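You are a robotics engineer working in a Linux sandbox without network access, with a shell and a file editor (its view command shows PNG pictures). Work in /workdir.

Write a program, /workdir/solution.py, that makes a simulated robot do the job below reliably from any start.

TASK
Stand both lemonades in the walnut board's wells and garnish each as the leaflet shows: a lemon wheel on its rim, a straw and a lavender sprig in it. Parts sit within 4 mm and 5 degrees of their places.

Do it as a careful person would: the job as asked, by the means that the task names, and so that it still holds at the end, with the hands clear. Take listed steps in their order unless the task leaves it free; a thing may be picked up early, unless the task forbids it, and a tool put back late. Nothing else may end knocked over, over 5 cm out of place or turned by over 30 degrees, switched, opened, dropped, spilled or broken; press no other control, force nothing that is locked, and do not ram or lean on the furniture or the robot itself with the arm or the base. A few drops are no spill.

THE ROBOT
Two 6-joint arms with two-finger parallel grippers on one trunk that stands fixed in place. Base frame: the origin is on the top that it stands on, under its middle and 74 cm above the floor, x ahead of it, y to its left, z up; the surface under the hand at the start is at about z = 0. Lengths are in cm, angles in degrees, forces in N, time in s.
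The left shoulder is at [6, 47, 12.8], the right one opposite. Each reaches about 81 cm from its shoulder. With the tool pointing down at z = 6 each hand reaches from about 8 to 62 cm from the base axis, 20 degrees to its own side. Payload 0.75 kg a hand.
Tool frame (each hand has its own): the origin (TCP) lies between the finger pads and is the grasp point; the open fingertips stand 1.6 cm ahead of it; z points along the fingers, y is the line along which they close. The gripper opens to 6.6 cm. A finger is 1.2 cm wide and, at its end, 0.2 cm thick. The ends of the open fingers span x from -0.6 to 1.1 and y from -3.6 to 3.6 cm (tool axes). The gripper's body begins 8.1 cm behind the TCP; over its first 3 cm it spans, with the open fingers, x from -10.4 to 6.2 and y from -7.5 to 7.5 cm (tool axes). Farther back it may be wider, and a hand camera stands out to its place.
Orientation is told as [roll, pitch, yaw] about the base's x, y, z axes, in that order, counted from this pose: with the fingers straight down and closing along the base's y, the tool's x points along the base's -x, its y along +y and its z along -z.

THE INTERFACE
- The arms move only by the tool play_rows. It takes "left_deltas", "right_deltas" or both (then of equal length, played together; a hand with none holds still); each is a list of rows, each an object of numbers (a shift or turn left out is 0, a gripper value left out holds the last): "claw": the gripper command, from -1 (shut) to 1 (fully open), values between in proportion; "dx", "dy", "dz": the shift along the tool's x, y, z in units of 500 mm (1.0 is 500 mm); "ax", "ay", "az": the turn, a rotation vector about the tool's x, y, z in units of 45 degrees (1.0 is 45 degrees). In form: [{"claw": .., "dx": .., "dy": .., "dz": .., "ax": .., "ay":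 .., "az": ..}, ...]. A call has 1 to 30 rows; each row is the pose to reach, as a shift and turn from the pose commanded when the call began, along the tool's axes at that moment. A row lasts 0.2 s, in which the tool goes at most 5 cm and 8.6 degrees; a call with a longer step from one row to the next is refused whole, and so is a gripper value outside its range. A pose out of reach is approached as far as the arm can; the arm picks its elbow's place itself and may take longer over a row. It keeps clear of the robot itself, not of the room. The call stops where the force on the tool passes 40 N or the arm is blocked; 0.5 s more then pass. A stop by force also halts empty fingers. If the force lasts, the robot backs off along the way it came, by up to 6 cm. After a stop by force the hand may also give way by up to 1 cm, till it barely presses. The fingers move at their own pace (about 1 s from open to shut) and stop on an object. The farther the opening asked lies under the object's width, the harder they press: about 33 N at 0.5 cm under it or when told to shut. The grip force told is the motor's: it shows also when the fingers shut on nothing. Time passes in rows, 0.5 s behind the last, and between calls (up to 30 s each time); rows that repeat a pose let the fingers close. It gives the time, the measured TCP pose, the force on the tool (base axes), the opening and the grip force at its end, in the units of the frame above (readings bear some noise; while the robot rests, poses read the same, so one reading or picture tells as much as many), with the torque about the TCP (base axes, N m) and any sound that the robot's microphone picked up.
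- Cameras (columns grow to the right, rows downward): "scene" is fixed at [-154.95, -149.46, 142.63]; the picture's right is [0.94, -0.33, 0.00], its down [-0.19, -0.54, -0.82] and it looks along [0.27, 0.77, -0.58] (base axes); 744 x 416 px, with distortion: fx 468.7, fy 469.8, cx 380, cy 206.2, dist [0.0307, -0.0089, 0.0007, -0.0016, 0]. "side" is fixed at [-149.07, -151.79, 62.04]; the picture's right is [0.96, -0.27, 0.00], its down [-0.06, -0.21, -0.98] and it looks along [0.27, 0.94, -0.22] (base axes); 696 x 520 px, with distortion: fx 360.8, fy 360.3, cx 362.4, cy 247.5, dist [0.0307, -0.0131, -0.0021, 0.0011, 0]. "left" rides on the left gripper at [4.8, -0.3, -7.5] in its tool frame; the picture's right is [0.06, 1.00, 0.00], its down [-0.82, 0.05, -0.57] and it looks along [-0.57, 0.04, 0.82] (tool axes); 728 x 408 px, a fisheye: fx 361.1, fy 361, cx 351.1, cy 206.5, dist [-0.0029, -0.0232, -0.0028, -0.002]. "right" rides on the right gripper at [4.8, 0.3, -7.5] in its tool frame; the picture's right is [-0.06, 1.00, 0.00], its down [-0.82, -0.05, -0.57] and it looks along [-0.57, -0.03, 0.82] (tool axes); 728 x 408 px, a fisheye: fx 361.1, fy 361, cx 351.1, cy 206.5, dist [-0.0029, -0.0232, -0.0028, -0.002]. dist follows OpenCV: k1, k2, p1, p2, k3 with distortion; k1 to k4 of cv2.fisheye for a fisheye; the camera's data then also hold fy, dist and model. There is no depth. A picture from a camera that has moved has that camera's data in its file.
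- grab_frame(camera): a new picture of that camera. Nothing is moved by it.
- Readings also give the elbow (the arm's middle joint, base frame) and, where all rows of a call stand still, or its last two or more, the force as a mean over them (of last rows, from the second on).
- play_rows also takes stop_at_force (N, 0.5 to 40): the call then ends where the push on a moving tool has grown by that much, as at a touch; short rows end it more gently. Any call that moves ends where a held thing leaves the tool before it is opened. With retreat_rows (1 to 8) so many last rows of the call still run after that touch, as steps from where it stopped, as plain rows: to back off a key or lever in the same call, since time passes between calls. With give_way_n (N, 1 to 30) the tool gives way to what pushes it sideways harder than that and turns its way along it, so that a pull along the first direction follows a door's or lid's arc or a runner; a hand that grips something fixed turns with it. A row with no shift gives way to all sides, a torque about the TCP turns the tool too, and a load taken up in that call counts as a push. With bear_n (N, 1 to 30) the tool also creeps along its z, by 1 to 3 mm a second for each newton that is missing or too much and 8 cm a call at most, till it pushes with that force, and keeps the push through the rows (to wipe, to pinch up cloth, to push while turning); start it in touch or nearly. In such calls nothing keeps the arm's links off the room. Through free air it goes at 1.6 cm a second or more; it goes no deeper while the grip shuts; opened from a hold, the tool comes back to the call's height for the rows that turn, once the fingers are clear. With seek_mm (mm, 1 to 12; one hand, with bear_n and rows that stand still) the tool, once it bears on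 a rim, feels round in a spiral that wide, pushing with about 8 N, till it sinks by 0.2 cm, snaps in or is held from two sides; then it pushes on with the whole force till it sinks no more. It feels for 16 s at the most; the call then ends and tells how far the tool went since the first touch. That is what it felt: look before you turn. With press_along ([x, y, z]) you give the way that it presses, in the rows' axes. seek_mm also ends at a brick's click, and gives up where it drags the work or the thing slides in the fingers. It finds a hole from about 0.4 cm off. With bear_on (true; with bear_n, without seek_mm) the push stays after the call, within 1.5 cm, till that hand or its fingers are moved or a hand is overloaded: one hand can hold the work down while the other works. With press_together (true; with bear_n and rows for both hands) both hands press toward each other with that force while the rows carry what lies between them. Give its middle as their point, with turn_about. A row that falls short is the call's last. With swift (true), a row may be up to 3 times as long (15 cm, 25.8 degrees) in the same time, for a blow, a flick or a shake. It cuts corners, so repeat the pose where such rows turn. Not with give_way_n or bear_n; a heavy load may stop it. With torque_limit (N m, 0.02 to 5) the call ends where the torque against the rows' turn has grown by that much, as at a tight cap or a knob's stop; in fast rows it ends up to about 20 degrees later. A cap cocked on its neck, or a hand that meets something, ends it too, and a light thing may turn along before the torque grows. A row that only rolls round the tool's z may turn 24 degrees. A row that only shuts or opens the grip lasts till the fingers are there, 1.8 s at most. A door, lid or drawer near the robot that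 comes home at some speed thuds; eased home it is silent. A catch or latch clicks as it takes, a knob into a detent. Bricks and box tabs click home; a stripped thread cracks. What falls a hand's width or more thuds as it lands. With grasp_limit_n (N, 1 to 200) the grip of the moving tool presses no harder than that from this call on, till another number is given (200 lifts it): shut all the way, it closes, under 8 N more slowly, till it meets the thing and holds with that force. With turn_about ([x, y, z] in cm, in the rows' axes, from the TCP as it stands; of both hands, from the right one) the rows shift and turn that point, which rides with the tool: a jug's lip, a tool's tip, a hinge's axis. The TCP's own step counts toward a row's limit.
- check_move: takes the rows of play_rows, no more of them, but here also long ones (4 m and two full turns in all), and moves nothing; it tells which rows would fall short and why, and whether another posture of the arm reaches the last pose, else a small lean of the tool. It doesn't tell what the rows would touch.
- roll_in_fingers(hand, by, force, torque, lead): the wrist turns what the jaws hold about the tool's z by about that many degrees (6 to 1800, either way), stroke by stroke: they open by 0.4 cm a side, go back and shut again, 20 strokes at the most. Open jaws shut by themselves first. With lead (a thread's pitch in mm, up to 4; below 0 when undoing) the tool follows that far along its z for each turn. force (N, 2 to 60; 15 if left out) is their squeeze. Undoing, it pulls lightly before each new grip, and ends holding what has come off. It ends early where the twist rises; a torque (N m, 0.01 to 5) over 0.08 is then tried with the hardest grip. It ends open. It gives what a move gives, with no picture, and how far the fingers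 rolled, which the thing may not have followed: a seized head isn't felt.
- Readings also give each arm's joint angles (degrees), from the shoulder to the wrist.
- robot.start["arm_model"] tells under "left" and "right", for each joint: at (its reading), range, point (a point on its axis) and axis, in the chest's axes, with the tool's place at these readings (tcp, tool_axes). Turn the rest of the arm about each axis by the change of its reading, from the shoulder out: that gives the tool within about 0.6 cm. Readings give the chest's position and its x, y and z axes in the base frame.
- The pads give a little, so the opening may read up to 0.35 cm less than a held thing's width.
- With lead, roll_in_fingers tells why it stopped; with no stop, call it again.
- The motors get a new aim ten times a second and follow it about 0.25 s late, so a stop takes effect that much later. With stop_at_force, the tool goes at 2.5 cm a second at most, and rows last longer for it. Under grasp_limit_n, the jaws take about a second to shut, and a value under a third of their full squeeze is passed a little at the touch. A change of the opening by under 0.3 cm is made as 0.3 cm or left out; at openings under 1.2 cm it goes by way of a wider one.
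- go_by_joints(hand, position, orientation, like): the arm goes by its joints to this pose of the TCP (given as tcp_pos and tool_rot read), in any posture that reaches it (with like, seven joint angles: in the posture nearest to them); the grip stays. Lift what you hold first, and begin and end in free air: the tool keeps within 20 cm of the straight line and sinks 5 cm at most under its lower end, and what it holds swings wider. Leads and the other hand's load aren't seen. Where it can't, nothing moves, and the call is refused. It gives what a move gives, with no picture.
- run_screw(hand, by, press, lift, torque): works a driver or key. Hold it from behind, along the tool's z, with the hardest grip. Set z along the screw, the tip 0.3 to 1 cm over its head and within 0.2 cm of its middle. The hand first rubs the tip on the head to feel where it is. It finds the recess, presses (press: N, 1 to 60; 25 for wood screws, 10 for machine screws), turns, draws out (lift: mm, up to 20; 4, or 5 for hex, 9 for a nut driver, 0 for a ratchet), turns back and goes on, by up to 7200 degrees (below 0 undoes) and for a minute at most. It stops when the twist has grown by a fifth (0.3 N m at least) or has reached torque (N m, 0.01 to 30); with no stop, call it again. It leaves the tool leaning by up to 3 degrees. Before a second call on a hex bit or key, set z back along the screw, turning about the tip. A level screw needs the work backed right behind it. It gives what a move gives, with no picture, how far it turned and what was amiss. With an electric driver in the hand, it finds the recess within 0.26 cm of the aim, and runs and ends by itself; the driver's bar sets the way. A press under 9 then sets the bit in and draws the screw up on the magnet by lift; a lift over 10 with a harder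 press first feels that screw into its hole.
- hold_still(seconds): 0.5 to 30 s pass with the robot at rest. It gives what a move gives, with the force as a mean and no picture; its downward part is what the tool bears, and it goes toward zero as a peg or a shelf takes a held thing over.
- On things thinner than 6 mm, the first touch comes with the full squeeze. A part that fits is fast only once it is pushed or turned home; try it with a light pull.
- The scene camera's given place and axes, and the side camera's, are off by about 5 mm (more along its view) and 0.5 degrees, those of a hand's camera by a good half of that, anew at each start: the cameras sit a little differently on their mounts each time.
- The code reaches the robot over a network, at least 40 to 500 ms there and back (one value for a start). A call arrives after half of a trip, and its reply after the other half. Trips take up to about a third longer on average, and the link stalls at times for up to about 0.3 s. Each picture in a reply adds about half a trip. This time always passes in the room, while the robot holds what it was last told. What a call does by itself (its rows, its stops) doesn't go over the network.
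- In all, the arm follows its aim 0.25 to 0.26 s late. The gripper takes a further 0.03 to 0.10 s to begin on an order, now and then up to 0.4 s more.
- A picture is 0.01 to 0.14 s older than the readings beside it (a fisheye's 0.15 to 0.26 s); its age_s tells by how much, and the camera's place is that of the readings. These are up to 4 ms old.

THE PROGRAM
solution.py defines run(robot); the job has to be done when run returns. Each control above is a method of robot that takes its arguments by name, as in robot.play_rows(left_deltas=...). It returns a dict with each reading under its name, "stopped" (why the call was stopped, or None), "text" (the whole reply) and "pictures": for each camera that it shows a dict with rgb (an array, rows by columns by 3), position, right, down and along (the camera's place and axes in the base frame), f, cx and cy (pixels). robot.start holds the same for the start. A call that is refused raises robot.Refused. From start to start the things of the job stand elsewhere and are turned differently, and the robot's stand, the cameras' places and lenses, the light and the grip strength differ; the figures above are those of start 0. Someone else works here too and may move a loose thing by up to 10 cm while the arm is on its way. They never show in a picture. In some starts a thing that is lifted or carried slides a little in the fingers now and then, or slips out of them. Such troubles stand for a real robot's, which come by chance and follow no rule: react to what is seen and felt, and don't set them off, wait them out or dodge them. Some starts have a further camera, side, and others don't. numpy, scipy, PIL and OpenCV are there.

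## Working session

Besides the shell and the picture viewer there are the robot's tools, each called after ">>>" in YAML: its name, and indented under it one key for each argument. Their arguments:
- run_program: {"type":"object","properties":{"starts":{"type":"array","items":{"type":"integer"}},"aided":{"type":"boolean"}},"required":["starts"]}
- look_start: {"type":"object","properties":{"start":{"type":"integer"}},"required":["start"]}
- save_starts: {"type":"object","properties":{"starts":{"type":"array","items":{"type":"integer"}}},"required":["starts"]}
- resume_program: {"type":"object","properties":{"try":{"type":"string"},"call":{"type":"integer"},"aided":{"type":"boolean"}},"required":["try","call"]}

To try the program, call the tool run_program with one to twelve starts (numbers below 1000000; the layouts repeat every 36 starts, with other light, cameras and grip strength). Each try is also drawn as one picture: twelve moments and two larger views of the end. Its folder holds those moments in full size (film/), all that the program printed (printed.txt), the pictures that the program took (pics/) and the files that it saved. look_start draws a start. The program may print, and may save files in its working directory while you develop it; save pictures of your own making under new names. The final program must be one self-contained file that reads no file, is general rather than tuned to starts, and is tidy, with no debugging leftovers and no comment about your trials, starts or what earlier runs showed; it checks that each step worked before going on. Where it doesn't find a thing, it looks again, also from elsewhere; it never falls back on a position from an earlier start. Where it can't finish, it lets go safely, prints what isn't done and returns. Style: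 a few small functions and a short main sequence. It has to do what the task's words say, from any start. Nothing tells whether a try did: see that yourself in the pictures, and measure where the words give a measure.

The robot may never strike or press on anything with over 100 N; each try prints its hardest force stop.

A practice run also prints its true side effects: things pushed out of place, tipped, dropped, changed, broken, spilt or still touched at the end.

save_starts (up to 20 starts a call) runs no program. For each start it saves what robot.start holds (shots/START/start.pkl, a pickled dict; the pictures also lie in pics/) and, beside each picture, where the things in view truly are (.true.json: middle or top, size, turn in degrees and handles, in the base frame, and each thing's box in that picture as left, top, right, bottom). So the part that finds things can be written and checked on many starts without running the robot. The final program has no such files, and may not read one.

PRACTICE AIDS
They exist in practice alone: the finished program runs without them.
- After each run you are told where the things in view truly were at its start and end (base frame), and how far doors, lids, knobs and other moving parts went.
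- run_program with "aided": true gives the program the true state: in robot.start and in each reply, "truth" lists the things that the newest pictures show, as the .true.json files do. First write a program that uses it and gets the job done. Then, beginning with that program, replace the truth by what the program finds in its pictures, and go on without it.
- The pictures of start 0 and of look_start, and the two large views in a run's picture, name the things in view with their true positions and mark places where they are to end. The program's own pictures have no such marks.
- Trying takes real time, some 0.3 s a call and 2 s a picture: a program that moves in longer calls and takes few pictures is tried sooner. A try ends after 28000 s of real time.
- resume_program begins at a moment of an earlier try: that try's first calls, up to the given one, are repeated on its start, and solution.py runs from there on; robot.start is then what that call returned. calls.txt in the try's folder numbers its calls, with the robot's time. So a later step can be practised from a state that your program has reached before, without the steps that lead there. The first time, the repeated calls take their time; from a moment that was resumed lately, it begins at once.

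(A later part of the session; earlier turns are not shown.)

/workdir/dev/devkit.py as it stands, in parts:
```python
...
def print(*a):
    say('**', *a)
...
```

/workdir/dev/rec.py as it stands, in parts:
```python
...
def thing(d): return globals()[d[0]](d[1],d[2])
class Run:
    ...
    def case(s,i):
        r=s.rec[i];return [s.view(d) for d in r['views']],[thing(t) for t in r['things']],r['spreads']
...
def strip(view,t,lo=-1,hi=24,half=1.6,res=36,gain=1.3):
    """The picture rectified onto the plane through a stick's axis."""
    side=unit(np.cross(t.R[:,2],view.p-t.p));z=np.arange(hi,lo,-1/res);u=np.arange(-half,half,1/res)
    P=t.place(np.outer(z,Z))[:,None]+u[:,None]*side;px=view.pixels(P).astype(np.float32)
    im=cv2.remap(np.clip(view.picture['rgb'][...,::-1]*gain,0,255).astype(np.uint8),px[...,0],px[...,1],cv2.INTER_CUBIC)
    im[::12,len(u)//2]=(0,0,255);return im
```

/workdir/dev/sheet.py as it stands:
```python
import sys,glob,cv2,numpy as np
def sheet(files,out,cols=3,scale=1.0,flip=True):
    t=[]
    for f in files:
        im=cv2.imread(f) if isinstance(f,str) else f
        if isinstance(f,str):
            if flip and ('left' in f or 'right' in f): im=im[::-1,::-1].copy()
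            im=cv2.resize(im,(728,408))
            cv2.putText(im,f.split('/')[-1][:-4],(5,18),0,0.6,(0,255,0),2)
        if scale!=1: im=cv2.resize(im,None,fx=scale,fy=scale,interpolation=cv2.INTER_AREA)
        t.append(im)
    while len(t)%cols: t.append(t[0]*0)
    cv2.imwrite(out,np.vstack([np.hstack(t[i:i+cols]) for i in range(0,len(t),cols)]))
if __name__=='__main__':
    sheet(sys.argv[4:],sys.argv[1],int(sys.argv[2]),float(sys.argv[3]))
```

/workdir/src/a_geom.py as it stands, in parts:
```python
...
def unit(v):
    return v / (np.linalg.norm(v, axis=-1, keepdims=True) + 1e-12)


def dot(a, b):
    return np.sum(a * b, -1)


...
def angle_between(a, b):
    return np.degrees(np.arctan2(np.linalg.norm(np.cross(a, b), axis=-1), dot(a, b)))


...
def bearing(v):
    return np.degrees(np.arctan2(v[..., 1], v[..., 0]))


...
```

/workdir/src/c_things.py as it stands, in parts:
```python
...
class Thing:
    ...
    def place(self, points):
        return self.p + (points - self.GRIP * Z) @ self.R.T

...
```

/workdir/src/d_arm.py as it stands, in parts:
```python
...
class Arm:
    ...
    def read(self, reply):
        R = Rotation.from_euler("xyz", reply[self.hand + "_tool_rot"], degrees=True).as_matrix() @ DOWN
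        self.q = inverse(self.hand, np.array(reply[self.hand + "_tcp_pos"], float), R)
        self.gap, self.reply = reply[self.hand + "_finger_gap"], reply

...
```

```bash
cd /workdir; cat src/g_steps.py; cat dev/devkit.py; cat dev/rec.py
```

```text
# ---------------------------------------------------------------- measuring from near by

WATCHING = spread(0.35, 0.6)  # a view that the things in it correct


def look_at(cell, arm, things, count=2, keep_off=()):
    """Pictures of some things, from near by and from directions that differ; the newest first."""
    marks = [thing.place(thing.marks()) for thing in things]
    obstacles, other = cell.obstacles(arm) + list(keep_off), cell.other(arm)
    poses, eyes, seen = vantages(arm, np.vstack(marks), (16, 36), obstacles, cell.screens(arm))
    shares = [part.mean(1) for part in np.split(seen, np.cumsum([len(points) for points in marks])[:-1], 1)]
    sights = eyes - np.vstack(marks).mean(0)
    worth = np.prod(shares, 0) / np.linalg.norm(sights, axis=1) / (1 + ((angle_between(sights, Z) - 62) / 30) ** 2)
    level = unit(sights * [1, 1, 0])
    apart = np.abs(np.cross(level[:, None], level)[..., 2])
    gain, chosen, views = np.max(worth * apart / (150 + effort(poses[:, None], poses)), 1), [], []
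    for _ in range(count):
        chosen.append(travel_to_best(arm, poses, worth * gain / (150 + effort(arm.pose, poses)), obstacles))
        gain = apart[chosen].min(0)
        views.insert(0, arm.look())
        other.read(arm.reply)
        views[0].other_axes = other.tool[1]
    return views


def sight(views, thing, prior):
    """Measure a thing as the newest view has it, which comes first."""
    fit = measure(views, [thing], [FIXED] + [STRAY] * (len(views) - 1) + [prior], (1.5, 0.8, 0.4, 0.15, 0.08))
    if quality(fit) < 0.2 or quality(fit, views=0) < 0.12:
        raise Missing(f"the {thing.NAME} is not where it was")
    return fit.things[0]


def compare(cell, well, views, guesses, prior):
    """Measure a thing, from the best of some guesses, together with the board and what else is in place at a well."""
    keys = [(kind, well) for kind in KINDS if (kind, well) in cell.placed and kind is not type(guesses[0])]
    others, watching = [cell.board] + [cell.placed[key] for key in keys], [WATCHING] * len(views)
    spreads = [FIXED] + [spread((0.2, 0.2, 0.05), 1.0 * (kind is Wheel)) for kind, _ in keys]
    if len(guesses) > 1:
        near = measure(views, others, watching + spreads).views
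        fits = [measure(near, [guess], [FIXED] * len(views) + [prior], (1.2, 0.6, 0.3, 0.15)) for guess in guesses]
        guesses = max(fits, key=quality).things
    fit = measure(views, guesses + others, watching + [prior] + spreads, (1.5, 0.8, 0.4, 0.15, 0.08))
    if quality(fit, 1) < 0.1 and quality(fit, min(len(others), 2)) < 0.15:
        raise Missing("the board is not where it was")
    if quality(fit) < 0.1:
        raise Trouble(f"the {guesses[0].NAME} is not clearly seen at its place")
    cell.placed.update(zip(keys, fit.things[2:]))
    return fit.things[0]


def plumb(arm, views, stick):
    """Measure a held stick's direction finely. For that, the views' own angles are better than any thing's edges."""
    views = [view.moved(np.r_[0, 0, 0, turned_by(arm.tool[1] @ view.other_axes.T)]) for view in views]
    spreads = [spread(0.3, 0.15)] * len(views) + [spread(0.2, 1)]
    fit = measure(views, [stick], spreads, (1, 0.5, 0.25))
    fit = measure(fit.views, [fit.things[0].shaft()], spreads, (0.25, 0.12, 0.07, 0.05))
    if np.sqrt(np.diag(fit.covariance)[-3:-1]).max() > 0.3:
        raise Trouble(f"the {stick.NAME} is not clearly seen over its glass")
    D, middle = swing(stick.R[:, 2], fit.things[0].R[:, 2]), stick.place(stick.LENGTH / 2 * Z)
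    return type(stick)(middle + D @ (stick.p - middle), D @ stick.R)


def sliding(held, before, after):
    """How far a stick has moved in the fingers between two pictures of that hand: across and along, at two heights."""
    slides = []
    for height in (held.LENGTH - 1, held.GRIP - 3.5):
        cells, patches = grid((-1.5, -1.8), (1.5, 1.8), 0.01), []
        points = held.place(height * Z) + cells[..., :1] * Y + cells[..., 1:] * held.R[:, 2]
        for view in (before, after):
            pixels = view.pixels(view.tool[0] + points @ view.tool[1].T)
            patches.append(view.at(held.HUE, pixels).astype(np.float32))
        match = cv2.matchTemplate(patches[1], patches[0][60:-60, 60:-60], cv2.TM_CCOEFF_NORMED)
        slides.append((np.array(np.unravel_index(np.argmax(match), match.shape)) - 60) / 100)
    return np.array(slides)


def misfit(cell, thing, well):
    """How far a thing is off its place, in cm and in degrees."""
    seat = cell.seat(type(thing), well)
    angle = angle_between(thing.R[:, 2], Z)
    if isinstance(thing, Wheel):
        angle = np.hypot(angle, wrap(bearing(thing.R[:, 0]) - bearing(seat.R[:, 0]), 0, 180))
    middle = thing.BALLS[:, :3].mean(0)
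    return np.linalg.norm(thing.place(middle) - seat.place(middle)), angle


def inspect(cell, arm, well):
    """Measure the parts at a well that have no verdict, with the pictures of one arm chiefly, and give them one."""
    kinds = [kind for kind in KINDS if (kind, well) in cell.placed and (kind, well) not in cell.verdicts]
    glass = cell.placed[Glass, well]
    things = [cell.board if Glass in kinds else glass] + [cell.placed[kind, well] for kind in kinds]
    views = look_at(cell, arm, things) + [cell.other(arm).look()]
    for kind in kinds:
        thing = cell.placed[kind, well]
        thing = cell.placed[kind, well] = compare(cell, well, views, [thing] + thing.slumped(glass), kind.LOOSE)
        distance, angle = misfit(cell, thing, well)
        cell.verdicts[kind, well] = distance < 0.4 and angle < 4.5
        if cell.verdicts[kind, well] and kind is not Wheel:
            middle = thing.place(thing.marks().mean(0))
            cell.placed[kind, well] = kind(np.r_[middle[:2], cell.seat(kind, well).p[2]], np.eye(3))


# ---------------------------------------------------------------- taking and setting things

PINCH = np.array([0.35, 0, 1.05])  # where the fingers hold a thing, in tool axes


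def hand_pose(arm, held, p, R):
    """The tool's pose at which a held thing has its grip point at p and the axes R."""
    axes = R @ held.R.T
    return pose_of(arm.hand, p - axes @ held.p, axes)


def stance(arm, held, thing, lift, obstacles):
    """From which side the open hand best has hold of a thing: how badly that goes, and the thing turned to suit."""
    R = thing.R @ about(Z, thing.SPINS)
    poses = hand_pose(arm, held, thing.p, R)
    sweep = np.array([backed(poses, back) for back in (0, 2, 5, 9)] +
                     [shifted(poses, share * lift * thing.R[:, 2]) for share in (0.3, 0.6, 1)])
    clear, room = clearance(arm, sweep, obstacles, empty=True).min(0), joint_room(arm, sweep).min(0)
    cost = np.sum(np.maximum(3 - clear, 0) ** 2, -1) + 0.02 * np.maximum(15 - room, 0) ** 2
    cost += 1e-4 * np.sum(arm.joints(poses)[:, 3::2] ** 2, -1) + 100 * (clear.min(-1) < 0) + 100 * (room < 1)
    return cost.min(), type(thing)(thing.p, R[np.argmin(cost)])


def grasps_for(arm, thing, seat, lift, obstacles):
    """Grasps for both taking a thing and setting it, the best first: cost, the thing in tool axes, the thing turned."""
    grasps = []
    for pitch in thing.PITCHES:
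        held = type(thing)(PINCH, axes_of(np.array([0, 0, 0, 0, pitch, 0.0])).T)
        cost, turned = stance(arm, held, thing, lift, obstacles)
        cost += stance(arm, held, seat, seat.STAGES[0][2], obstacles)[0] + 0.05 * abs(pitch - thing.PITCHES[0])
        grasps.append((cost, held, turned))
    return sorted(grasps, key=lambda grasp: grasp[0])


def close_in(arm, held, thing, views, prior):
    """Bring the open fingers round a thing, measuring it anew on the way, and grip it."""
    for back in (4.5, 2, 0):
        views = [arm.look()] + views
        thing = sight(views, thing, prior)
        arm.settle(backed(hand_pose(arm, held, thing.p, thing.R), back), 0.25 if back else 0.1)
    arm.grip(0, thing.FORCE)
    if not thing.GAPS[0] < arm.gap < thing.GAPS[1]:
        raise Missing(f"the fingers have missed the {thing.NAME}")
    return thing


def pick(cell, kind, well):
    """Take a thing for a well: the one that is there already, else the handiest one in stock."""
    arm, seat, again = cell.arms[kind.HAND], cell.seat(kind, well), cell.placed.get((kind, well))
    lift, prior = (kind.STAGES[0][2], kind.LOOSE) if again else (kind.LIFT, kind.SPREAD)
    choice = [again] if again else [thing for thing in cell.stock if type(thing) is kind]
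    if not choice:
        raise Missing(f"no {kind.NAME} is to be seen")
    cell.park(cell.other(arm))
    chosen = min(choice, key=lambda thing: grasps_for(arm, thing, seat, lift, cell.obstacles(arm, thing))[0][0])
    if again:
        cell.disturb(well)
        cell.verdicts.pop((kind, well), None)
        cell.setbacks[kind, well] += 1
    views = look_at(cell, arm, [chosen])
    thing = sight(views, chosen, prior)
    grasps = [grasp for cost, *grasp in grasps_for(arm, thing, seat, lift, cell.obstacles(arm, chosen)) if cost < 100]
    poses = [hand_pose(arm, held, turned.p, turned.R) for held, turned in grasps]
    ways = [(backed(pose, 9), pose, shifted(pose, lift * thing.R[:, 2])) for pose in poses]
    (held, thing), start = grasps[travel(arm, ways, cell.obstacles(arm))], arm.pose
    try:
        thing = close_in(arm, held, thing, views, prior)
    except Trouble:
        arm.grip(OPEN)
        arm.move(start, step=1)
        raise
    cell.placed.pop((kind, well), None)
    cell.stock = [other for other in cell.stock if other is not chosen]
    arm.held, arm.origin = held, (shifted(arm.pose, lift * thing.R[:, 2]), arm.pose)
    arm.move(arm.origin[0], step=0.6)


def let_go(arm):
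    arm.held = None
    arm.grip(OPEN)
    arm.move(backed(arm.pose, 8), step=0.8)


def put_back(cell, arm):
    """Return a held thing to where it was taken from."""
    travel(arm, arm.origin[:1], cell.obstacles(arm))
    arm.settle(arm.origin[0])
    arm.move(arm.origin[1], step=0.4)
    let_go(arm)


def watch(cell, arm, well, goal, count=2):
    """Measure how a thing sits in the fingers, against its place, with pictures by the other hand and by its own."""
    thing = arm.held.carried(*arm.tool)
    way = np.vstack([np.linspace(arm.pose, goal, 4), [backed(goal, 8)]])
    base = cell.board if isinstance(thing, Glass) else cell.placed[Glass, well]
    views = look_at(cell, cell.other(arm), [thing, base], count, [as_obstacle(*arm.balls(way, empty=True))])
    thing = compare(cell, well, views + [arm.look()], [arm.held.carried(*arm.tool)], thing.LOOSE)
    if count > 2:
        thing = plumb(arm, views, thing)
    arm.held = thing.seen_from(*arm.tool)
    return thing


def fit_in(cell, arm, well, pose_at):
    """Lower a glass into its well, or a wheel onto its rim, stage by stage."""
    kind = type(arm.held)
    for stage in kind.STAGES[:-1]:
        arm.settle(pose_at(stage))
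        watch(cell, arm, well, pose_at(0 * Z))
        arm.settle(pose_at(stage), 0.07)
    arm.settle(pose_at(kind.STAGES[-1]), 0.1, tries=3, step=0.5)
    arm.move(pose_at(kind.DROP * Z), step=0.15)
    if misfit(cell, watch(cell, arm, well, pose_at(0 * Z)), well)[0] > 0.4:
        raise Trouble(f"the {kind.NAME} did not go into its place")


def stand_in(cell, arm, well, pose_at):
    """Hold a stick plumb over its glass, and lower it till its foot is just above the bottom."""
    kind, (high, low) = type(arm.held), arm.held.STAGES
    arm.settle(pose_at(high), 0.2)
    before = arm.look()
    watch(cell, arm, well, pose_at(0 * Z), 5)
    arm.settle(pose_at(high[2] * Z), 0.15)
    cell.disturb(well)
    arm.settle(pose_at(low), 0.15, step=0.6)
    goal = pose_at(kind.DROP * Z)
    approach = run_up(arm, goal, cell.obstacles(arm))
    if not arm.settle(goal, np.array([0.15, 0.15, 0.1]), kind.LEAN, 25, 0.7, approach):
        raise Trouble(f"the arm does not come to rest with the {kind.NAME} plumb")
    top, below = sliding(arm.held, before, arm.look())
    if np.abs([*top, below[0]]).max() > 0.1:
        raise Trouble(f"the {kind.NAME} has slid in the fingers")


def place(cell, arm, well):
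    """Bring the held thing to its place and let go of it there; if that goes amiss, lift it clear again."""
    def pose_at(stage):
        return hand_pose(arm, arm.held, cell.seat(kind, well).p + cell.offset(well, stage), axes)

    kind = type(arm.held)
    axes = stance(arm, arm.held, cell.seat(kind, well), kind.STAGES[0][2], cell.obstacles(arm))[1].R
    above = pose_at(kind.STAGES[0])
    travel(arm, [above], cell.obstacles(arm))
    try:
        (stand_in if issubclass(kind, Stick) else fit_in)(cell, arm, well, pose_at)
    except Trouble:
        arm.move(shifted(arm.pose, (above - arm.pose)[2] * Z) if arm.held else backed(arm.pose, 8), step=0.6)
        raise
    cell.placed[kind, well] = arm.held.carried(*arm.tool)
    let_go(arm)


# ======== development only
import pickle, time, traceback, io, builtins
np.set_printoptions(precision=2, suppress=True, linewidth=200)
OUT, REC, PICS, CTX = [], [], [], {}
KEY = {'walnut': 'Board', 'slim': 'Glass', 'slit': 'Wheel', 'copper': 'Straw', 'cut': 'Sprig', 'white': 'vase', 'bamboo': 'holder', 'steel': 'dish'}
MID = dict(Board=.85, Glass=7.5, Wheel=0, Straw=10, Sprig=11.5)
def say(*a):
    s = io.StringIO(); builtins.print(*a, file=s); OUT.append('%4d %5.0f p%-3d ' % (CTX.get('n', 0), CTX.get('t', 0), len(PICS)) + s.getvalue().rstrip())
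    open('out.txt', 'a').write(OUT[-1] + '\n')
def print(*a):
    say('**', *a)
class Spy:
    def __init__(s, robot): s.robot, s.start, s.Refused = robot, robot.start, robot.Refused
    def __getattr__(s, name):
        def call(**kw):
            r = getattr(s.robot, name)(**kw); CTX['n'] = CTX.get('n', 0) + 1
            if 'time_s' in r: CTX['t'] = r['time_s']
            if name == 'grab_frame':
                pic = r['pictures'][kw['camera']]; pic['k'], pic['hand'] = len(PICS), kw['camera']
                PICS.append(dict({k: v for k, v in pic.items() if k != 'rgb'}, truth=r.get('truth'), call=CTX['n']))
                for t in r.get('truth') or []:
                    if 'board' in t['name']: CTX['board'] = t
            odd = {k: v for k, v in r.items() if v and ('reach' in k or 'sound' in k or 'short' in k or k == 'stopped' or 'heard' in k or 'micro' in k)}
            if odd and (name != 'check_move' or 'meet the' in r['text']): say('!!', name, str(list(odd.values()))[-110:])
            return r
        return call
def gauge():
    b, t = CTX['cell'].board, CTX.get('board')
    if b is None or t is None: return None
    a = wrap(bearing(b.R[:, 0]) - t['yaw'], 0, 180); R = about(Z, a)
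    return a, R, np.r_[b.p[:2], 0] - R @ np.r_[t['centre'][:2], 0]
def vs_truth(thing, views, g=None):
    name = type(thing).__name__; m = thing.place(MID[name] * Z); g = g or gauge()
    tilt = angle_between(thing.R[:, 2], Z)
    T = [t for v in sorted(views, key=lambda v: -v.picture.get('k', -1))[:3] for t in (PICS[v.picture['k']]['truth'] or []) if KEY.get(t['name'].split()[0]) == name]
    s = f'{name} at {m} tilt {tilt:.2f}' + (' yaw %.1f' % wrap(bearing(thing.R[:, 0]), 90, 180) if name == 'Wheel' else '')
    if not T or not g: return s
    t = min(T, key=lambda t: np.linalg.norm(g[1] @ t['centre'] + g[2] - m).round(0))
    return s + f" | err {m - g[1] @ t['centre'] - g[2]} true tilt {t['tilt']}" + (' yawerr %.1f' % wrap(bearing(thing.R[:, 0]) - t['yaw'] - g[0], 0, 180) if name == 'Wheel' else '')
def _vd(v): return dict(k=v.picture.get('k'), tool=v.tool, p=v.p, R=v.R, gap=v.gap)
def _td(t): return type(t).__name__, t.p, t.R
_measure = measure
def measure(views, things, spreads, *a):
    fit = _measure(views, things, spreads, *a); CTX['fit'] = fit
    if CTX.get('tag'):
        CTX['last'] = dict(tag=CTX['tag'], call=CTX.get('n'), views=[_vd(v) for v in views], things=[_td(t) for t in things], spreads=spreads, reaches=a, gauge=gauge(), out=[_td(t) for t in fit.things])
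    return fit
def _spied(name, f, before=None, after=None):
    def g(*a, **k):
        old = CTX.get('tag'); CTX['tag'] = name
        if before: before(*a, **k)
        r = None
        try:
            r = f(*a, **k); return r
        finally:
            if after: after(r, *a, **k)
            CTX['tag'] = old
    return g
def _report(name):
    def after(r, *a, **k):
        fit = CTX['fit']; REC.append(CTX['last']); n = len(fit.views)
        sd = np.sqrt(np.diag(fit.covariance))[6 * n:6 * n + 6]
        say(f'  {name} #{len(REC) - 1}', vs_truth(fit.things[0], fit.views), '| q', ' '.join('/'.join('%d:%d' % x for x in zip(h, s)) for h, s in zip(fit.hits.T, fit.shown.T)), 'sd %.2f %.2f' % (sd[:3].max(), sd[3:5].max()))
    return after
def _state(a): return f"{a.hand} {a.pose} F {a.reply[a.hand + '_ft_force']} gap {a.gap}"
def _stock(r, cell, *a, **k):
    for t in cell.stock:
        say('  stock', vs_truth(t, [SimpleNamespace(picture=p) for p in PICS if any(KEY.get(x['name'].split()[0]) == type(t).__name__ for x in p['truth'] or [])][-3:]))
    CTX['ready'] = dict(call=CTX.get('n'), board=_td(cell.board), stock=[_td(t) for t in cell.stock], cal={h: (a.calibration, a.mount, a.given_mount) for h, a in cell.arms.items()})
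sight = _spied('sight', sight, after=_report('sight'))
compare = _spied('compare', compare, after=_report('compare'))
get_ready = _spied('ready', get_ready, after=_stock)
advance = _spied("advance", advance, before=lambda cell, kind, well: (snap(cell), say("ADVANCE", kind.__name__, well, {k.__name__[:3] + str(w): int(v) for (k, w), v in cell.verdicts.items() if not v})))
for _n in ('pick', 'place', 'put_back', 'inspect', 'search', 'find_board', 'survey'):
    globals()[_n] = _spied(_n, globals()[_n], before=lambda *a, _n=_n, **k: say(' ' + _n.upper()))
def _plumb(r, arm, views, stick):
    fit = CTX['fit']; REC.append(CTX['last']); sd = np.sqrt(np.diag(fit.covariance))[-3:-1]
    say(f'  plumb #{len(REC) - 1} coarse', np.degrees(stick.R[:2, 2]), 'fine', np.degrees(fit.things[0].R[:2, 2]), 'sd', sd, 'q', '/'.join('%d:%d' % x for x in zip(fit.hits[:, 0], fit.shown[:, 0])))
plumb = _spied('plumb', plumb, after=_plumb)
sliding = _spied('sliding', sliding, after=lambda r, held, a, b: say('  sliding', r.ravel(), 'pics', a.picture['k'], b.picture['k']))
misfit = _spied('misfit', misfit, after=lambda r, cell, t, w: say('  misfit', type(t).__name__, np.array(r)))
_grip = Arm.grip
def _spy_grip(s, gap, *a, **k):
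    _grip(s, gap, *a, **k); say('  grip', gap, _state(s))
Arm.grip = _spy_grip
_settle = Arm.settle
def _spy_settle(s, goal, *a, **k):
    n = CTX['n']; r = _settle(s, goal, *a, **k); p, R = s.tool
    say('   settle', CTX['n'] - n, 'ok' if r else 'NO', p - goal[:3], turned_by(R @ axes_of(goal).T), 'F', s.reply[s.hand + '_ft_force']); return r
Arm.settle = _spy_settle
_Cell_init = Cell.__init__
def _spy_init(s, robot): _Cell_init(s, robot); CTX['cell'] = s
Cell.__init__ = _spy_init
_run = run
if "lab" in globals(): _run = lambda robot: lab(restore(robot))
def run(robot):
    t0 = time.time(); c0 = time.process_time()
    try: _run(Spy(robot))
    except Exception: say(traceback.format_exc()); builtins.print('CRASH', OUT[-1][-400:])
    say('real %.0f s cpu %.0f' % (time.time() - t0, time.process_time() - c0))
    pickle.dump(dict(rec=REC, pics=PICS, ready=CTX.get('ready')), open('rec.pkl', 'wb'))
def _snap(cell):
    L = lambda t: (type(t).__name__, t.p.tolist(), t.R.tolist())
    return dict(board=L(cell.board), stock=[L(t) for t in cell.stock], stands=[s.tolist() for s in cell.stands], placed={(k.__name__, w): L(t) for (k, w), t in cell.placed.items()},
                arms={h: (a.calibration.tolist(), [m.tolist() for m in a.mount], [m.tolist() for m in a.given_mount], a.slack.tolist(), a.held and L(a.held), a.origin and [o.tolist() for o in a.origin]) for h, a in cell.arms.items()},
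                verdicts={(k.__name__, w): bool(v) for (k, w), v in cell.verdicts.items()}, setbacks={(k.__name__, w): v for (k, w), v in cell.setbacks.items()}, tboard=CTX.get('board'))
def snap(cell): open('snaps.txt', 'a').write(repr((CTX.get('n', 0), _snap(cell))) + '\n')
def restore(robot):
    T = lambda d: globals()[d[0]](np.array(d[1]), np.array(d[2]))
    CTX['n'], s = SNAP
    robot.start = dict(robot.start, pictures={h: robot.grab_frame(camera=h)['pictures'][h] for h in SIDE})
    cell = Cell(robot); cell.board = T(s['board']); cell.stock = [T(t) for t in s['stock']]; cell.stands = [np.array(x) for x in s['stands']]
    cell.placed = {(globals()[k], w): T(t) for (k, w), t in s['placed'].items()}; CTX['board'] = s['tboard']
    cell.verdicts = {(globals()[k], w): v for (k, w), v in s['verdicts'].items()}; cell.setbacks.update({(globals()[k], w): v for (k, w), v in s['setbacks'].items()})
    for h, a in cell.arms.items():
        c, m, g, sl, held, o = s['arms'][h]; a.origin = o and tuple(map(np.array, o)); a.calibration, a.mount, a.given_mount, a.slack, a.held = np.array(c), tuple(map(np.array, m)), tuple(map(np.array, g)), np.array(sl), held and T(held)
    CTX['ready'] = dict(call=CTX['n'], board=_td(cell.board), stock=[], cal={h: (a.calibration, a.mount, a.given_mount) for h, a in cell.arms.items()})
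    return cell
def true_one(name, near):
    g = gauge(); T = [t for t in PICS[-1]['truth'] if KEY.get(t['name'].split()[0]) == name]
    t = min(T, key=lambda t: np.linalg.norm(g[1] @ t['centre'] + g[2] - near)); return dict(t, at=g[1] @ t['centre'] + g[2])
def scan(arm, pivot, probes=13):
    """The held stick's true direction in tool axes, from where the true tilt's rounding flips."""
    thing = arm.held.carried(*arm.tool); name = type(thing).__name__; foot = thing.place(pivot * Z); R0 = swing(thing.R[:, 2], Z) @ thing.R
    G = grid((-1.5, -1.5), (1.5, 1.5), .02).reshape(-1, 2); post = np.exp(-dot(G, G) / 2); D = turn(np.c_[-G[:, 1], G[:, 0], 0 * G[:, 0]]) @ Z
    Rt = R0 @ arm.held.R.T; D = D @ Rt
    for _ in range(probes):
        mean = post @ G / post.sum(); C = (G - mean).T * post @ (G - mean) / post.sum(); u = np.linalg.eigh(C)[1][:, 1] * RANDOM.choice([-1, 1])
        lean = -mean + .5 * u; R = turn(np.r_[-lean[1], lean[0], 0]) @ R0
        arm.settle(hand_pose(arm, arm.held, foot + (thing.GRIP - pivot) * R[:, 2], R), .2, .12, 3, .3); arm.look()
        t = true_one(name, thing.place(11 * Z))['tilt']; tilt = angle_between(D @ arm.tool[1].T, Z)
        post = post * (.002 + 1 / (1 + np.exp(np.clip((np.abs(tilt - t) - .5) / .015, -50, 50))))
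    mean = post @ G / post.sum(); say('SCAN: true lean when taken for upright', mean, 'sd', np.sqrt(post @ (G - mean) ** 2 / post.sum()))
    d = unit(post @ D); REC.append(dict(tag='scan', d=d, k=len(PICS), views=[])); return d
exec(open('/workdir/dev/lib.py').read())
exec(open('/workdir/dev/sheet.py').read().split("if __name__")[0])
import re
KEY={k:v.capitalize() if v in('board','glass','wheel','straw','sprig') else v for k,v in KEY.items()}
MID=dict(Board=.85,Glass=7.5,Wheel=0,Straw=10,Sprig=11.5)
def thing(d): return globals()[d[0]](d[1],d[2])
class Run:
    def __init__(s,name):
        s.dir=glob.glob(f'/workdir/runs/{name}')[0];d=pickle.load(open(s.dir+'/rec.pkl','rb'));s.rec,s.pics,s.ready,s.d=d['rec'],d['pics'],d['ready'],d
        s.files=sorted((f for f in glob.glob(s.dir+'/pics/*.png') if not f.split('/')[-1].startswith('000_')),key=lambda f:int(f.split('/')[-1].split('_')[0]))[-len(s.pics):]
    def picture(s,k): return dict(s.pics[k],rgb=cv2.imread(s.files[k])[...,::-1].copy())
    def view(s,d):
        p,R=d['tool'];v=View(s.picture(d['k']),d['tool'],(R.T@(d['p']-p),R.T@d['R']),d['gap']);v.k=d['k'];return v
    def case(s,i):
        r=s.rec[i];return [s.view(d) for d in r['views']],[thing(t) for t in r['things']],r['spreads']
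    def truth(s,i,name,near):
        r=s.rec[i];g=r['gauge'];T=[t for d in sorted(r['views'],key=lambda d:-d['k'])[:3] for t in s.pics[d['k']]['truth'] or [] if KEY.get(t['name'].split()[0])==name]
        if not T: return None
        t=min(T,key=lambda t:np.linalg.norm(g[1]@t['centre']+g[2]-near).round(0));return np.r_[g[1]@t['centre']+g[2],t['yaw']+g[0],t['tilt']]
def draw(view,curves,zoom=3,box=None,size=None,flip=True,gain=1.0,text=''):
    """curves: list of (points, colour)"""
    px=[view.pixels(np.asarray(c[0]).reshape(-1,3)) for c in curves]
    if box is None:
        allp=np.vstack(px); c=(allp.min(0)+allp.max(0))/2
        if size is None: size=(200,140)
        box=(c-np.array(size)/2).round().astype(int).tolist()+list(size)
    x,y,w,h=box
    M=np.array([[zoom,0,-x*zoom],[0,zoom,-y*zoom]],float)
    im=cv2.warpAffine(np.clip(view.picture['rgb'][...,::-1]*gain,0,255).astype(np.uint8),M,(int(w*zoom),int(h*zoom)),flags=cv2.INTER_CUBIC)
    for p,c in zip(px,curves):
        for u in (p-[x,y])*zoom:
            if np.all(np.abs(u)<1e4): cv2.circle(im,tuple((u*16).astype(int).tolist()),16,c[1],-1,cv2.LINE_AA,4)
    if flip: im=im[::-1,::-1].copy()
    if text: cv2.putText(im,text,(4,16),0,0.5,(0,255,0),1,cv2.LINE_AA)
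    return im
def overlay(view,things,zoom=3,size=(200,200),reach=.1,text='',gain=1.2,box=None):
    cur=[]
    for t in things:
        pts,sl,g,c=find_edges(view,t,reach);ok=np.abs(g)<1.2
        cur+=[(pts[ok],(0,255,0)),(pts[~ok],(0,0,255))]
    if not sum(len(c[0]) for c in cur): cur=[(things[0].p[None],(255,0,0))]
    return draw(view,cur,zoom,size=size,text=text,gain=gain,box=box)
def strip(view,t,lo=-1,hi=24,half=1.6,res=36,gain=1.3):
    """The picture rectified onto the plane through a stick's axis."""
    side=unit(np.cross(t.R[:,2],view.p-t.p));z=np.arange(hi,lo,-1/res);u=np.arange(-half,half,1/res)
    P=t.place(np.outer(z,Z))[:,None]+u[:,None]*side;px=view.pixels(P).astype(np.float32)
    im=cv2.remap(np.clip(view.picture['rgb'][...,::-1]*gain,0,255).astype(np.uint8),px[...,0],px[...,1],cv2.INTER_CUBIC)
    im[::12,len(u)//2]=(0,0,255);return im
```

```bash
cd /workdir; ls runs | tail -50; ls runs/021_start0* | head -30; ls pics | tail -40; cat dev/lab2.py; cat dev/t_falls.py; cat dev/t_dirs.py
```

```text
003_start28
004_start0
005_start12
005_start19
005_start2
005_start24
005_start28
005_start6
006_start6
007_start15
008_start3
009_start3
010_start3
011_start3
012_start3
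013_start3
014_start3
015_start0
015_start3
016_start0
017_start0
017_start12
017_start3
017_start6
018_start0
019_start0
019_start3
020_start0
020_start3
021_start0
021_start1
021_start2
021_start3
021_start4
021_start5
021_start7
021_start8
022_start0
022_start2
023_start0
024_start0
024_start3
024_start4
024_start8
025_start0
025_start2
025_start4
025_start8
calls.txt
film
film.png
out.txt
pics
printed.txt
rec.pkl
snaps.txt
solution.py


# lab: where the lean error of a stick comes from
def lab_lean(cell, kind, well):
    arm = cell.arms[kind.HAND]; pick(cell, kind, well)
    def pose_at(stage): return hand_pose(arm, arm.held, cell.seat(kind, well).p + cell.offset(well, np.array(stage)), axes)
    axes = stance(arm, arm.held, cell.seat(kind, well), 16.5, cell.obstacles(arm))[1].R
    high = kind.STAGES[0] if kind is Sprig else (-1.5, 0, 16.5)
    def note(tag, d): REC.append(dict(tag='dir', what=tag, kind=kind.__name__, d=d, q=arm.q, tool=arm.tool, views=[], k=len(PICS))); say('DIR', tag, kind.__name__, np.degrees((arm.tool[1] @ d)[:2]), 'q', arm.q)
    def station(tag, stage, count):
        goal = pose_at(stage); arm.settle(goal, .15, .2, 6, .7, run_up(arm, goal, cell.obstacles(arm)))
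        k = len(PICS)
        try:
            if tag == 'low':
                arm.held, held = None, arm.held
                try: views = look_at(cell, cell.other(arm), [held.carried(*arm.tool), cell.placed[Glass, well]], count, [as_obstacle(*held.carried(*arm.tool).balls())]) + [arm.look()]
                finally: arm.held = held
                CTX['tag'] = 'low'; compare(cell, well, views, [held.carried(*arm.tool)], kind.LOOSE); REC[-1]['other_axes'] = [getattr(v, 'other_axes', None) for v in views]
            else: watch(cell, arm, well, arm.pose, count); note(tag + ' seen', arm.held.R[:, 2])
        except Trouble as t: say('trouble', t)
        d = scan(arm, 0, 11); note(tag + ' true', d); return d
    travel(arm, [pose_at(high)], cell.obstacles(arm)); station('hover', high, 5)
    side = np.array([-5.2, 0, 0]); cell.park(cell.other(arm))
    arm.move(pose_at(side + 16.5 * Z)); arm.move(pose_at(side + 2 * Z), step=1); station('beside', side + .6 * Z, 5)
    cell.park(cell.other(arm)); arm.move(pose_at(side + 16.5 * Z), step=1); arm.settle(pose_at(16.5 * Z), .15); arm.settle(pose_at(1.5 * Z), .15, step=.6)
    d = station('low', .7 * Z, 4)
    D = swing(arm.held.R[:, 2], d); arm.held = kind(arm.held.p, D @ arm.held.R)
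    goal = pose_at(kind.DROP * Z); arm.settle(goal, np.array([.15, .15, .1]), .13, 25, .7, run_up(arm, goal, cell.obstacles(arm))); arm.look()
    say('BEFORE', true_one(kind.__name__, arm.held.carried(*arm.tool).place(11 * Z)))
    cell.placed[kind, well] = t = arm.held.carried(*arm.tool); let_go(arm); arm.look(); say('AFTER', true_one(kind.__name__, t.place(11 * Z)))
def work(cell):
    get_ready(cell)
    for _ in range(6):
        try:
            if not cell.arms['left'].held: pick(cell, Glass, RIGHT_WELL)
            arm = cell.arms['left']; place(cell, arm, RIGHT_WELL); break
        except Trouble as t: say('trouble', t)
    lab_lean(cell, Sprig, RIGHT_WELL)
    lab_lean(cell, Straw, RIGHT_WELL)
exec(open('/workdir/dev/rec.py').read())
for name in sys.argv[1:]:
  for d in sorted(glob.glob(f'/workdir/runs/{name}')):
    if not os.path.exists(d+'/rec.pkl'): continue
    R=Run(d.split('/')[-1]);L=open(d+'/out.txt').read().split('\n');last=None
    for l in L:
        if 'plumb #' in l: last=R.rec[int(re.search(r'#(\d+)',l)[1])]['things'][0][0].replace('Stem','Sprig');pl=l
        m=re.search(r'grip 6.6 (\w+) \[(.*?)\]',l)
        if m and last:
            pose=np.array(m[2].split(),float);call=int(l.split()[0]);pinch=pose[:3]+axes_of(pose)@PINCH
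            T=[t for p in R.pics if call<p['call']<call+12 for t in p['truth'] or []]
            g=[r for r in R.rec if r.get('gauge') and r['call']<=call][-1]['gauge']
            def near(k): 
                c=[dict(t,at=g[1]@t['centre']+g[2]) for t in T[::-1] if KEY.get(t['name'].split()[0])==k]
                return min(c,key=lambda t:np.linalg.norm((t['at']-pinch)[:2]).round(0)) if c else None
            t,s,gl=near(last),near('Straw'),near('Glass')
            if t is None: continue
            v=(t['at']-pinch);
            print(d[-7:],call,last,'yaw %4.0f pitch %2.0f'%(pose[3],pose[4]),'z %.2f'%pinch[2],'tilt %2d'%t['tilt'],'off %.2f'%np.hypot(*v[:2]),'dir vs tool %4.0f'%wrap(bearing(v)-pose[3]),*(['vs straw %4.0f'%wrap(bearing(v)-bearing(s['at']-pinch)),'d %.2f'%np.linalg.norm((s['at']-t['at'])[:2]),'straw tilt',s['tilt']] if last=='Sprig' and s else []))
            last=None
exec(open('/workdir/dev/rec.py').read())
for d in sorted(glob.glob(f'/workdir/runs/{sys.argv[1]}')):
    R=Run(d.split('/')[-1])
    for kind in ('Sprig','Straw'):
        D={r['what']:r for r in R.rec if r['tag']=='dir' and r['kind']==kind}
        if 'low true' not in D: continue
        A=D['low true']['tool'][1];yaw=pose_of('left',np.zeros(3),A)[3];W=about(Z,-yaw)@A
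        print(d[-7:],kind,'yaw %.0f'%yaw,'(ahead, left) vs low true:',*[f"{k} {np.degrees(W@(v['d']-D['low true']['d']))[:2]}" for k,v in D.items() if k!='low true'])
```

View /workdir/start0/pics/000_scene.png

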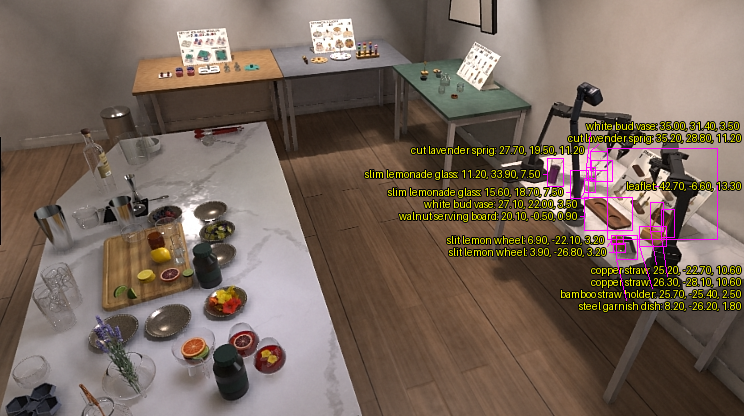

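```bash
cd /workdir; ls runs/021_start4/film; cat runs/021_start4/printed.txt | tail -5; ls runs/021_start4/pics | wc -l; ls /tmp/*.png | head -50; ls shots | head -50; cat dev/lib.py; cat dev/sheet.py
```

```text
00_0s.png
01_82s.png
02_146s.png
03_317s.png
04_617s.png
05_948s.png
06_1169s.png
07_1606s.png
08_2194s.png
09_2849s.png
10_3162s.png
11_3596s.png
1558 row 1 steps farther than a row can; nothing moved
1566 Not done: the left straw is not seen in its place.
1566 Not done: the right straw is not seen in its place.
1566 Not done: the right lavender sprig is not seen in its place.
1566 Not done: the left lavender sprig is not seen in its place.
814
/tmp/a.png
/tmp/a12.png
/tmp/a19.png
/tmp/a2.png
/tmp/a24.png
/tmp/a28.png
/tmp/a6.png
/tmp/b.png
/tmp/carve.png
/tmp/f.png
/tmp/lay0.png
/tmp/lay1.png
/tmp/mast.png
/tmp/s.png
/tmp/s0.png
/tmp/s1.png
/tmp/t.png
0
1
10
11
12
13
14
15
16
17
18
19
2
20
21
22
23
24
25
26
27
28
29
3
30
31
32
33
34
35
4
5
6
7
8
9
import glob,pickle,sys,time,os,json
for f in sorted(glob.glob('/workdir/src/[a-z]_*.py')): exec(compile(open(f).read(),f,'exec'))
np.set_printoptions(precision=2,suppress=True,linewidth=200)
class Fake:
    def __init__(s,start): s.start=start
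KEY={'walnut': 'board', 'slim': 'glass', 'slit': 'wheel', 'copper': 'straw', 'cut': 'sprig', 'white': 'vase', 'bamboo': 'holder', 'steel': 'dish'}
import sys,glob,cv2,numpy as np
def sheet(files,out,cols=3,scale=1.0,flip=True):
    t=[]
    for f in files:
        im=cv2.imread(f) if isinstance(f,str) else f
        if isinstance(f,str):
            if flip and ('left' in f or 'right' in f): im=im[::-1,::-1].copy()
            im=cv2.resize(im,(728,408))
            cv2.putText(im,f.split('/')[-1][:-4],(5,18),0,0.6,(0,255,0),2)
        if scale!=1: im=cv2.resize(im,None,fx=scale,fy=scale,interpolation=cv2.INTER_AREA)
        t.append(im)
    while len(t)%cols: t.append(t[0]*0)
    cv2.imwrite(out,np.vstack([np.hstack(t[i:i+cols]) for i in range(0,len(t),cols)]))
if __name__=='__main__':
    sheet(sys.argv[4:],sys.argv[1],int(sys.argv[2]),float(sys.argv[3]))
```

View /workdir/runs/021_start4/film.png

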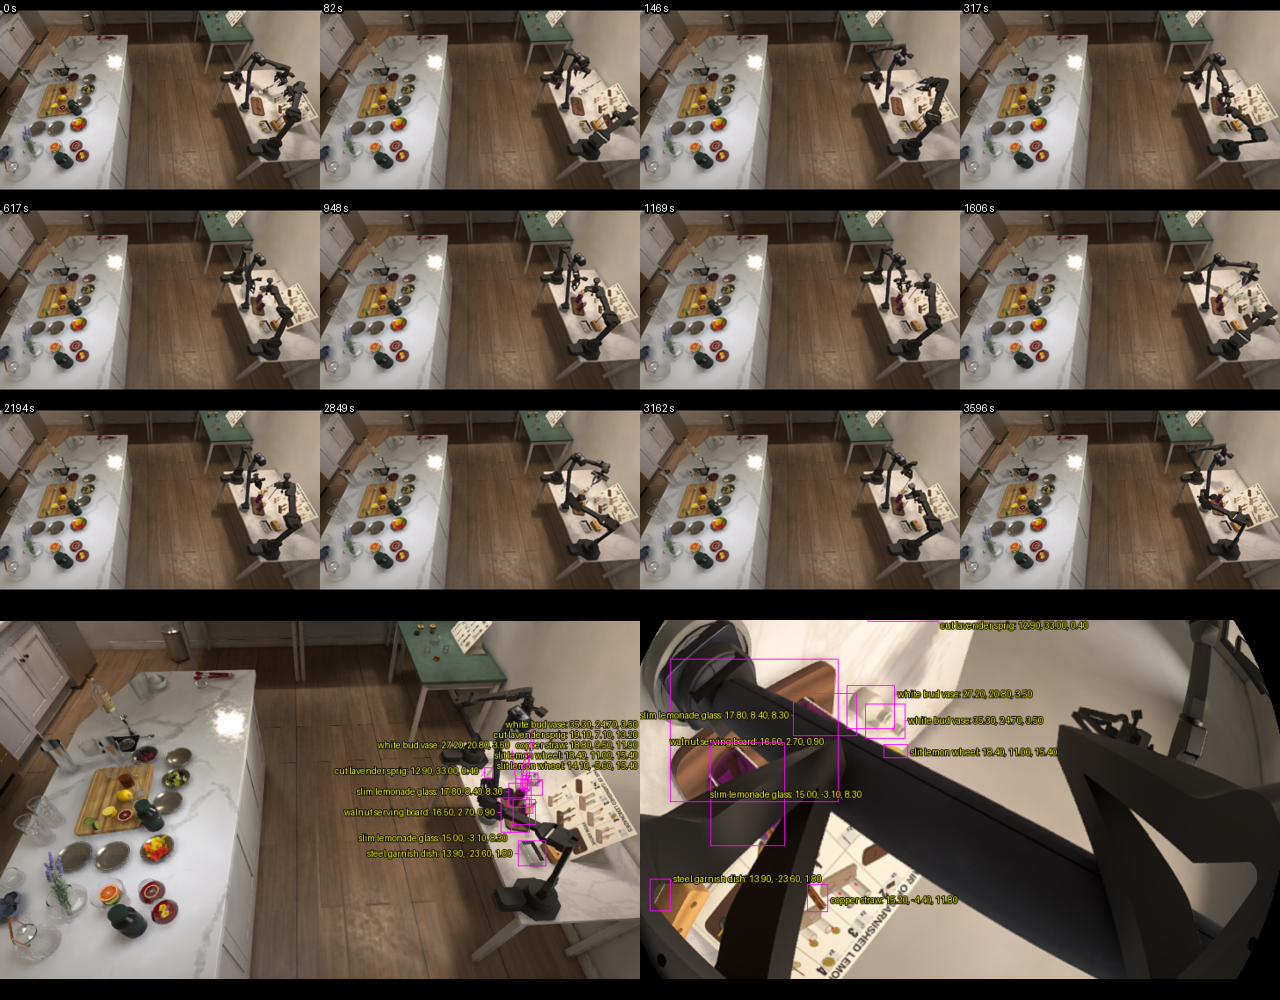

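```bash
cd /workdir; cat > /tmp/leaf.py <<'E'
exec(open('/workdir/dev/rec.py').read())
best=[]
for d in sorted(glob.glob('/workdir/runs/021_*')):
    if not os.path.exists(d+'/rec.pkl'): continue
    R=Run(d.split('/')[-1])
    for k,p in enumerate(R.pics):
        for t in p['truth'] or []:
            if 'leaflet' in t['name']:
                b=t.get('box') or t.get('bbox')
                if b is None: print(t); raise SystemExit
                if isinstance(b,dict): b=b.get(p['hand']) 
                if b is None: continue
                if b[0]>5 and b[1]>5 and b[2]<720 and b[3]<400: best.append(((b[2]-b[0])*(b[3]-b[1]),R.files[k]))
best.sort(reverse=True); print(best[:8])
E
python3 /tmp/leaf.py
```

```text
{'name': 'leaflet', 'centre': [42.7, -6.6, 13.3], 'size': [42.0, 19.3, 26.5], 'yaw': -89.0, 'tilt': 0, 'foot_top_z': [0.0, 26.5]}
```

```bash
cd /workdir; cat > /tmp/leaf.py <<'E'
exec(open('/workdir/dev/rec.py').read())
best=[]
for d in sorted(glob.glob('/workdir/runs/021_*')):
    if not os.path.exists(d+'/rec.pkl'): continue
    R=Run(d.split('/')[-1])
    for k,p in enumerate(R.pics):
        for t in p['truth'] or []:
            if 'leaflet' in t['name']:
                c=np.array(t['centre']); e=np.array(p['position']); a=np.array(p['along'])
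                best.append((dot(unit(c-e),a)+0.5*dot(unit(c-e),unit(np.array([1,0,-.6])))-np.linalg.norm(c-e)/100,R.files[k]))
best.sort(reverse=True); print(best[:8])
sheet([b[1] for b in best[:40:10]],'/tmp/a.png',2,1.0)
E
python3 /tmp/leaf.py
```

```text
[(np.float64(1.0802419851820493), '/workdir/runs/021_start0/pics/1334_left.png'), (np.float64(1.0744080105113198), '/workdir/runs/021_start0/pics/1407_left.png'), (np.float64(1.0737825095669218), '/workdir/runs/021_start0/pics/1186_left.png'), (np.float64(1.0715358585911057), '/workdir/runs/021_start3/pics/1082_left.png'), (np.float64(1.0698380457780639), '/workdir/runs/021_start3/pics/1923_left.png'), (np.float64(1.0658481853173334), '/workdir/runs/021_start0/pics/1261_left.png'), (np.float64(1.0651086143498714), '/workdir/runs/021_start8/pics/1543_left.png'), (np.float64(1.0583224887976288), '/workdir/runs/021_start0/pics/1490_right.png')]
```

View /tmp/a.png

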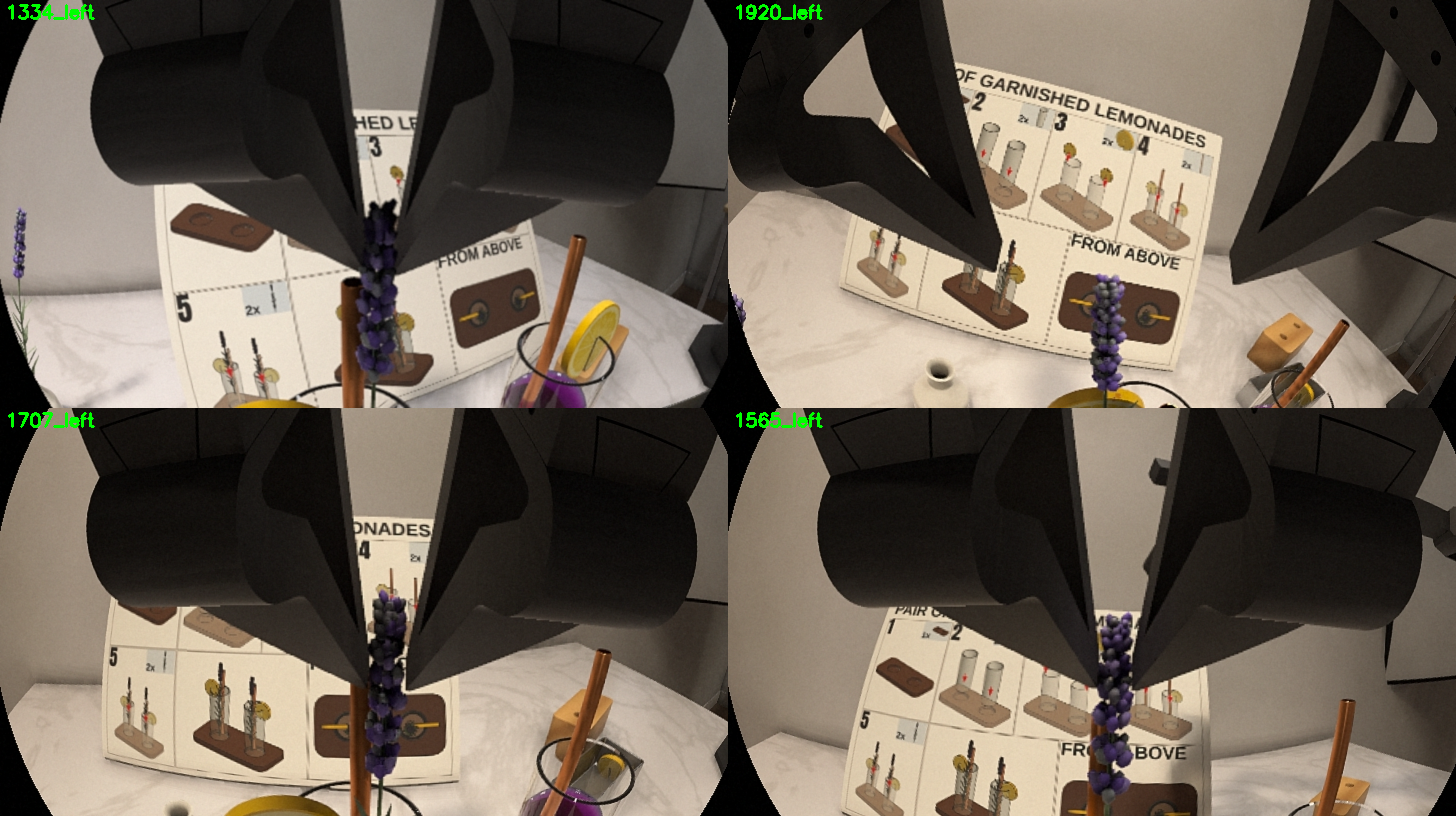

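```bash
cd /workdir; cat > /tmp/low.py <<'E'
exec(open('/workdir/dev/rec.py').read())
ims=[]
for n in ['025_start0','025_start2','025_start4','025_start8','024_start3']:
    R=Run(n)
    for i,r in enumerate(R.rec):
        if r['tag']=='low' and r['things'][0][0]=='Sprig':
            views,things,sp=R.case(i)
            t=thing(r['out'][0])
            for v in views[:4]:
                ims.append(strip(v,t,half=1.0,res=36,gain=1.5))
                print(n,i,'dist %.0f'%np.linalg.norm(v.p-t.place(14*Z)),'el %.0f'%(90-angle_between(v.p-t.place(14*Z),Z)),'az %.0f'%bearing(v.p-t.p))
cv2.imwrite('/tmp/a.png',np.hstack(ims))
E
python3 /tmp/low.py
```

```text
Traceback (most recent call last):
  File "/tmp/low.py", line 12, in <module>
    cv2.imwrite('/tmp/a.png',np.hstack(ims))
                             ~~~~~~~~~^^^^^
ValueError: need at least one array to concatenate
```

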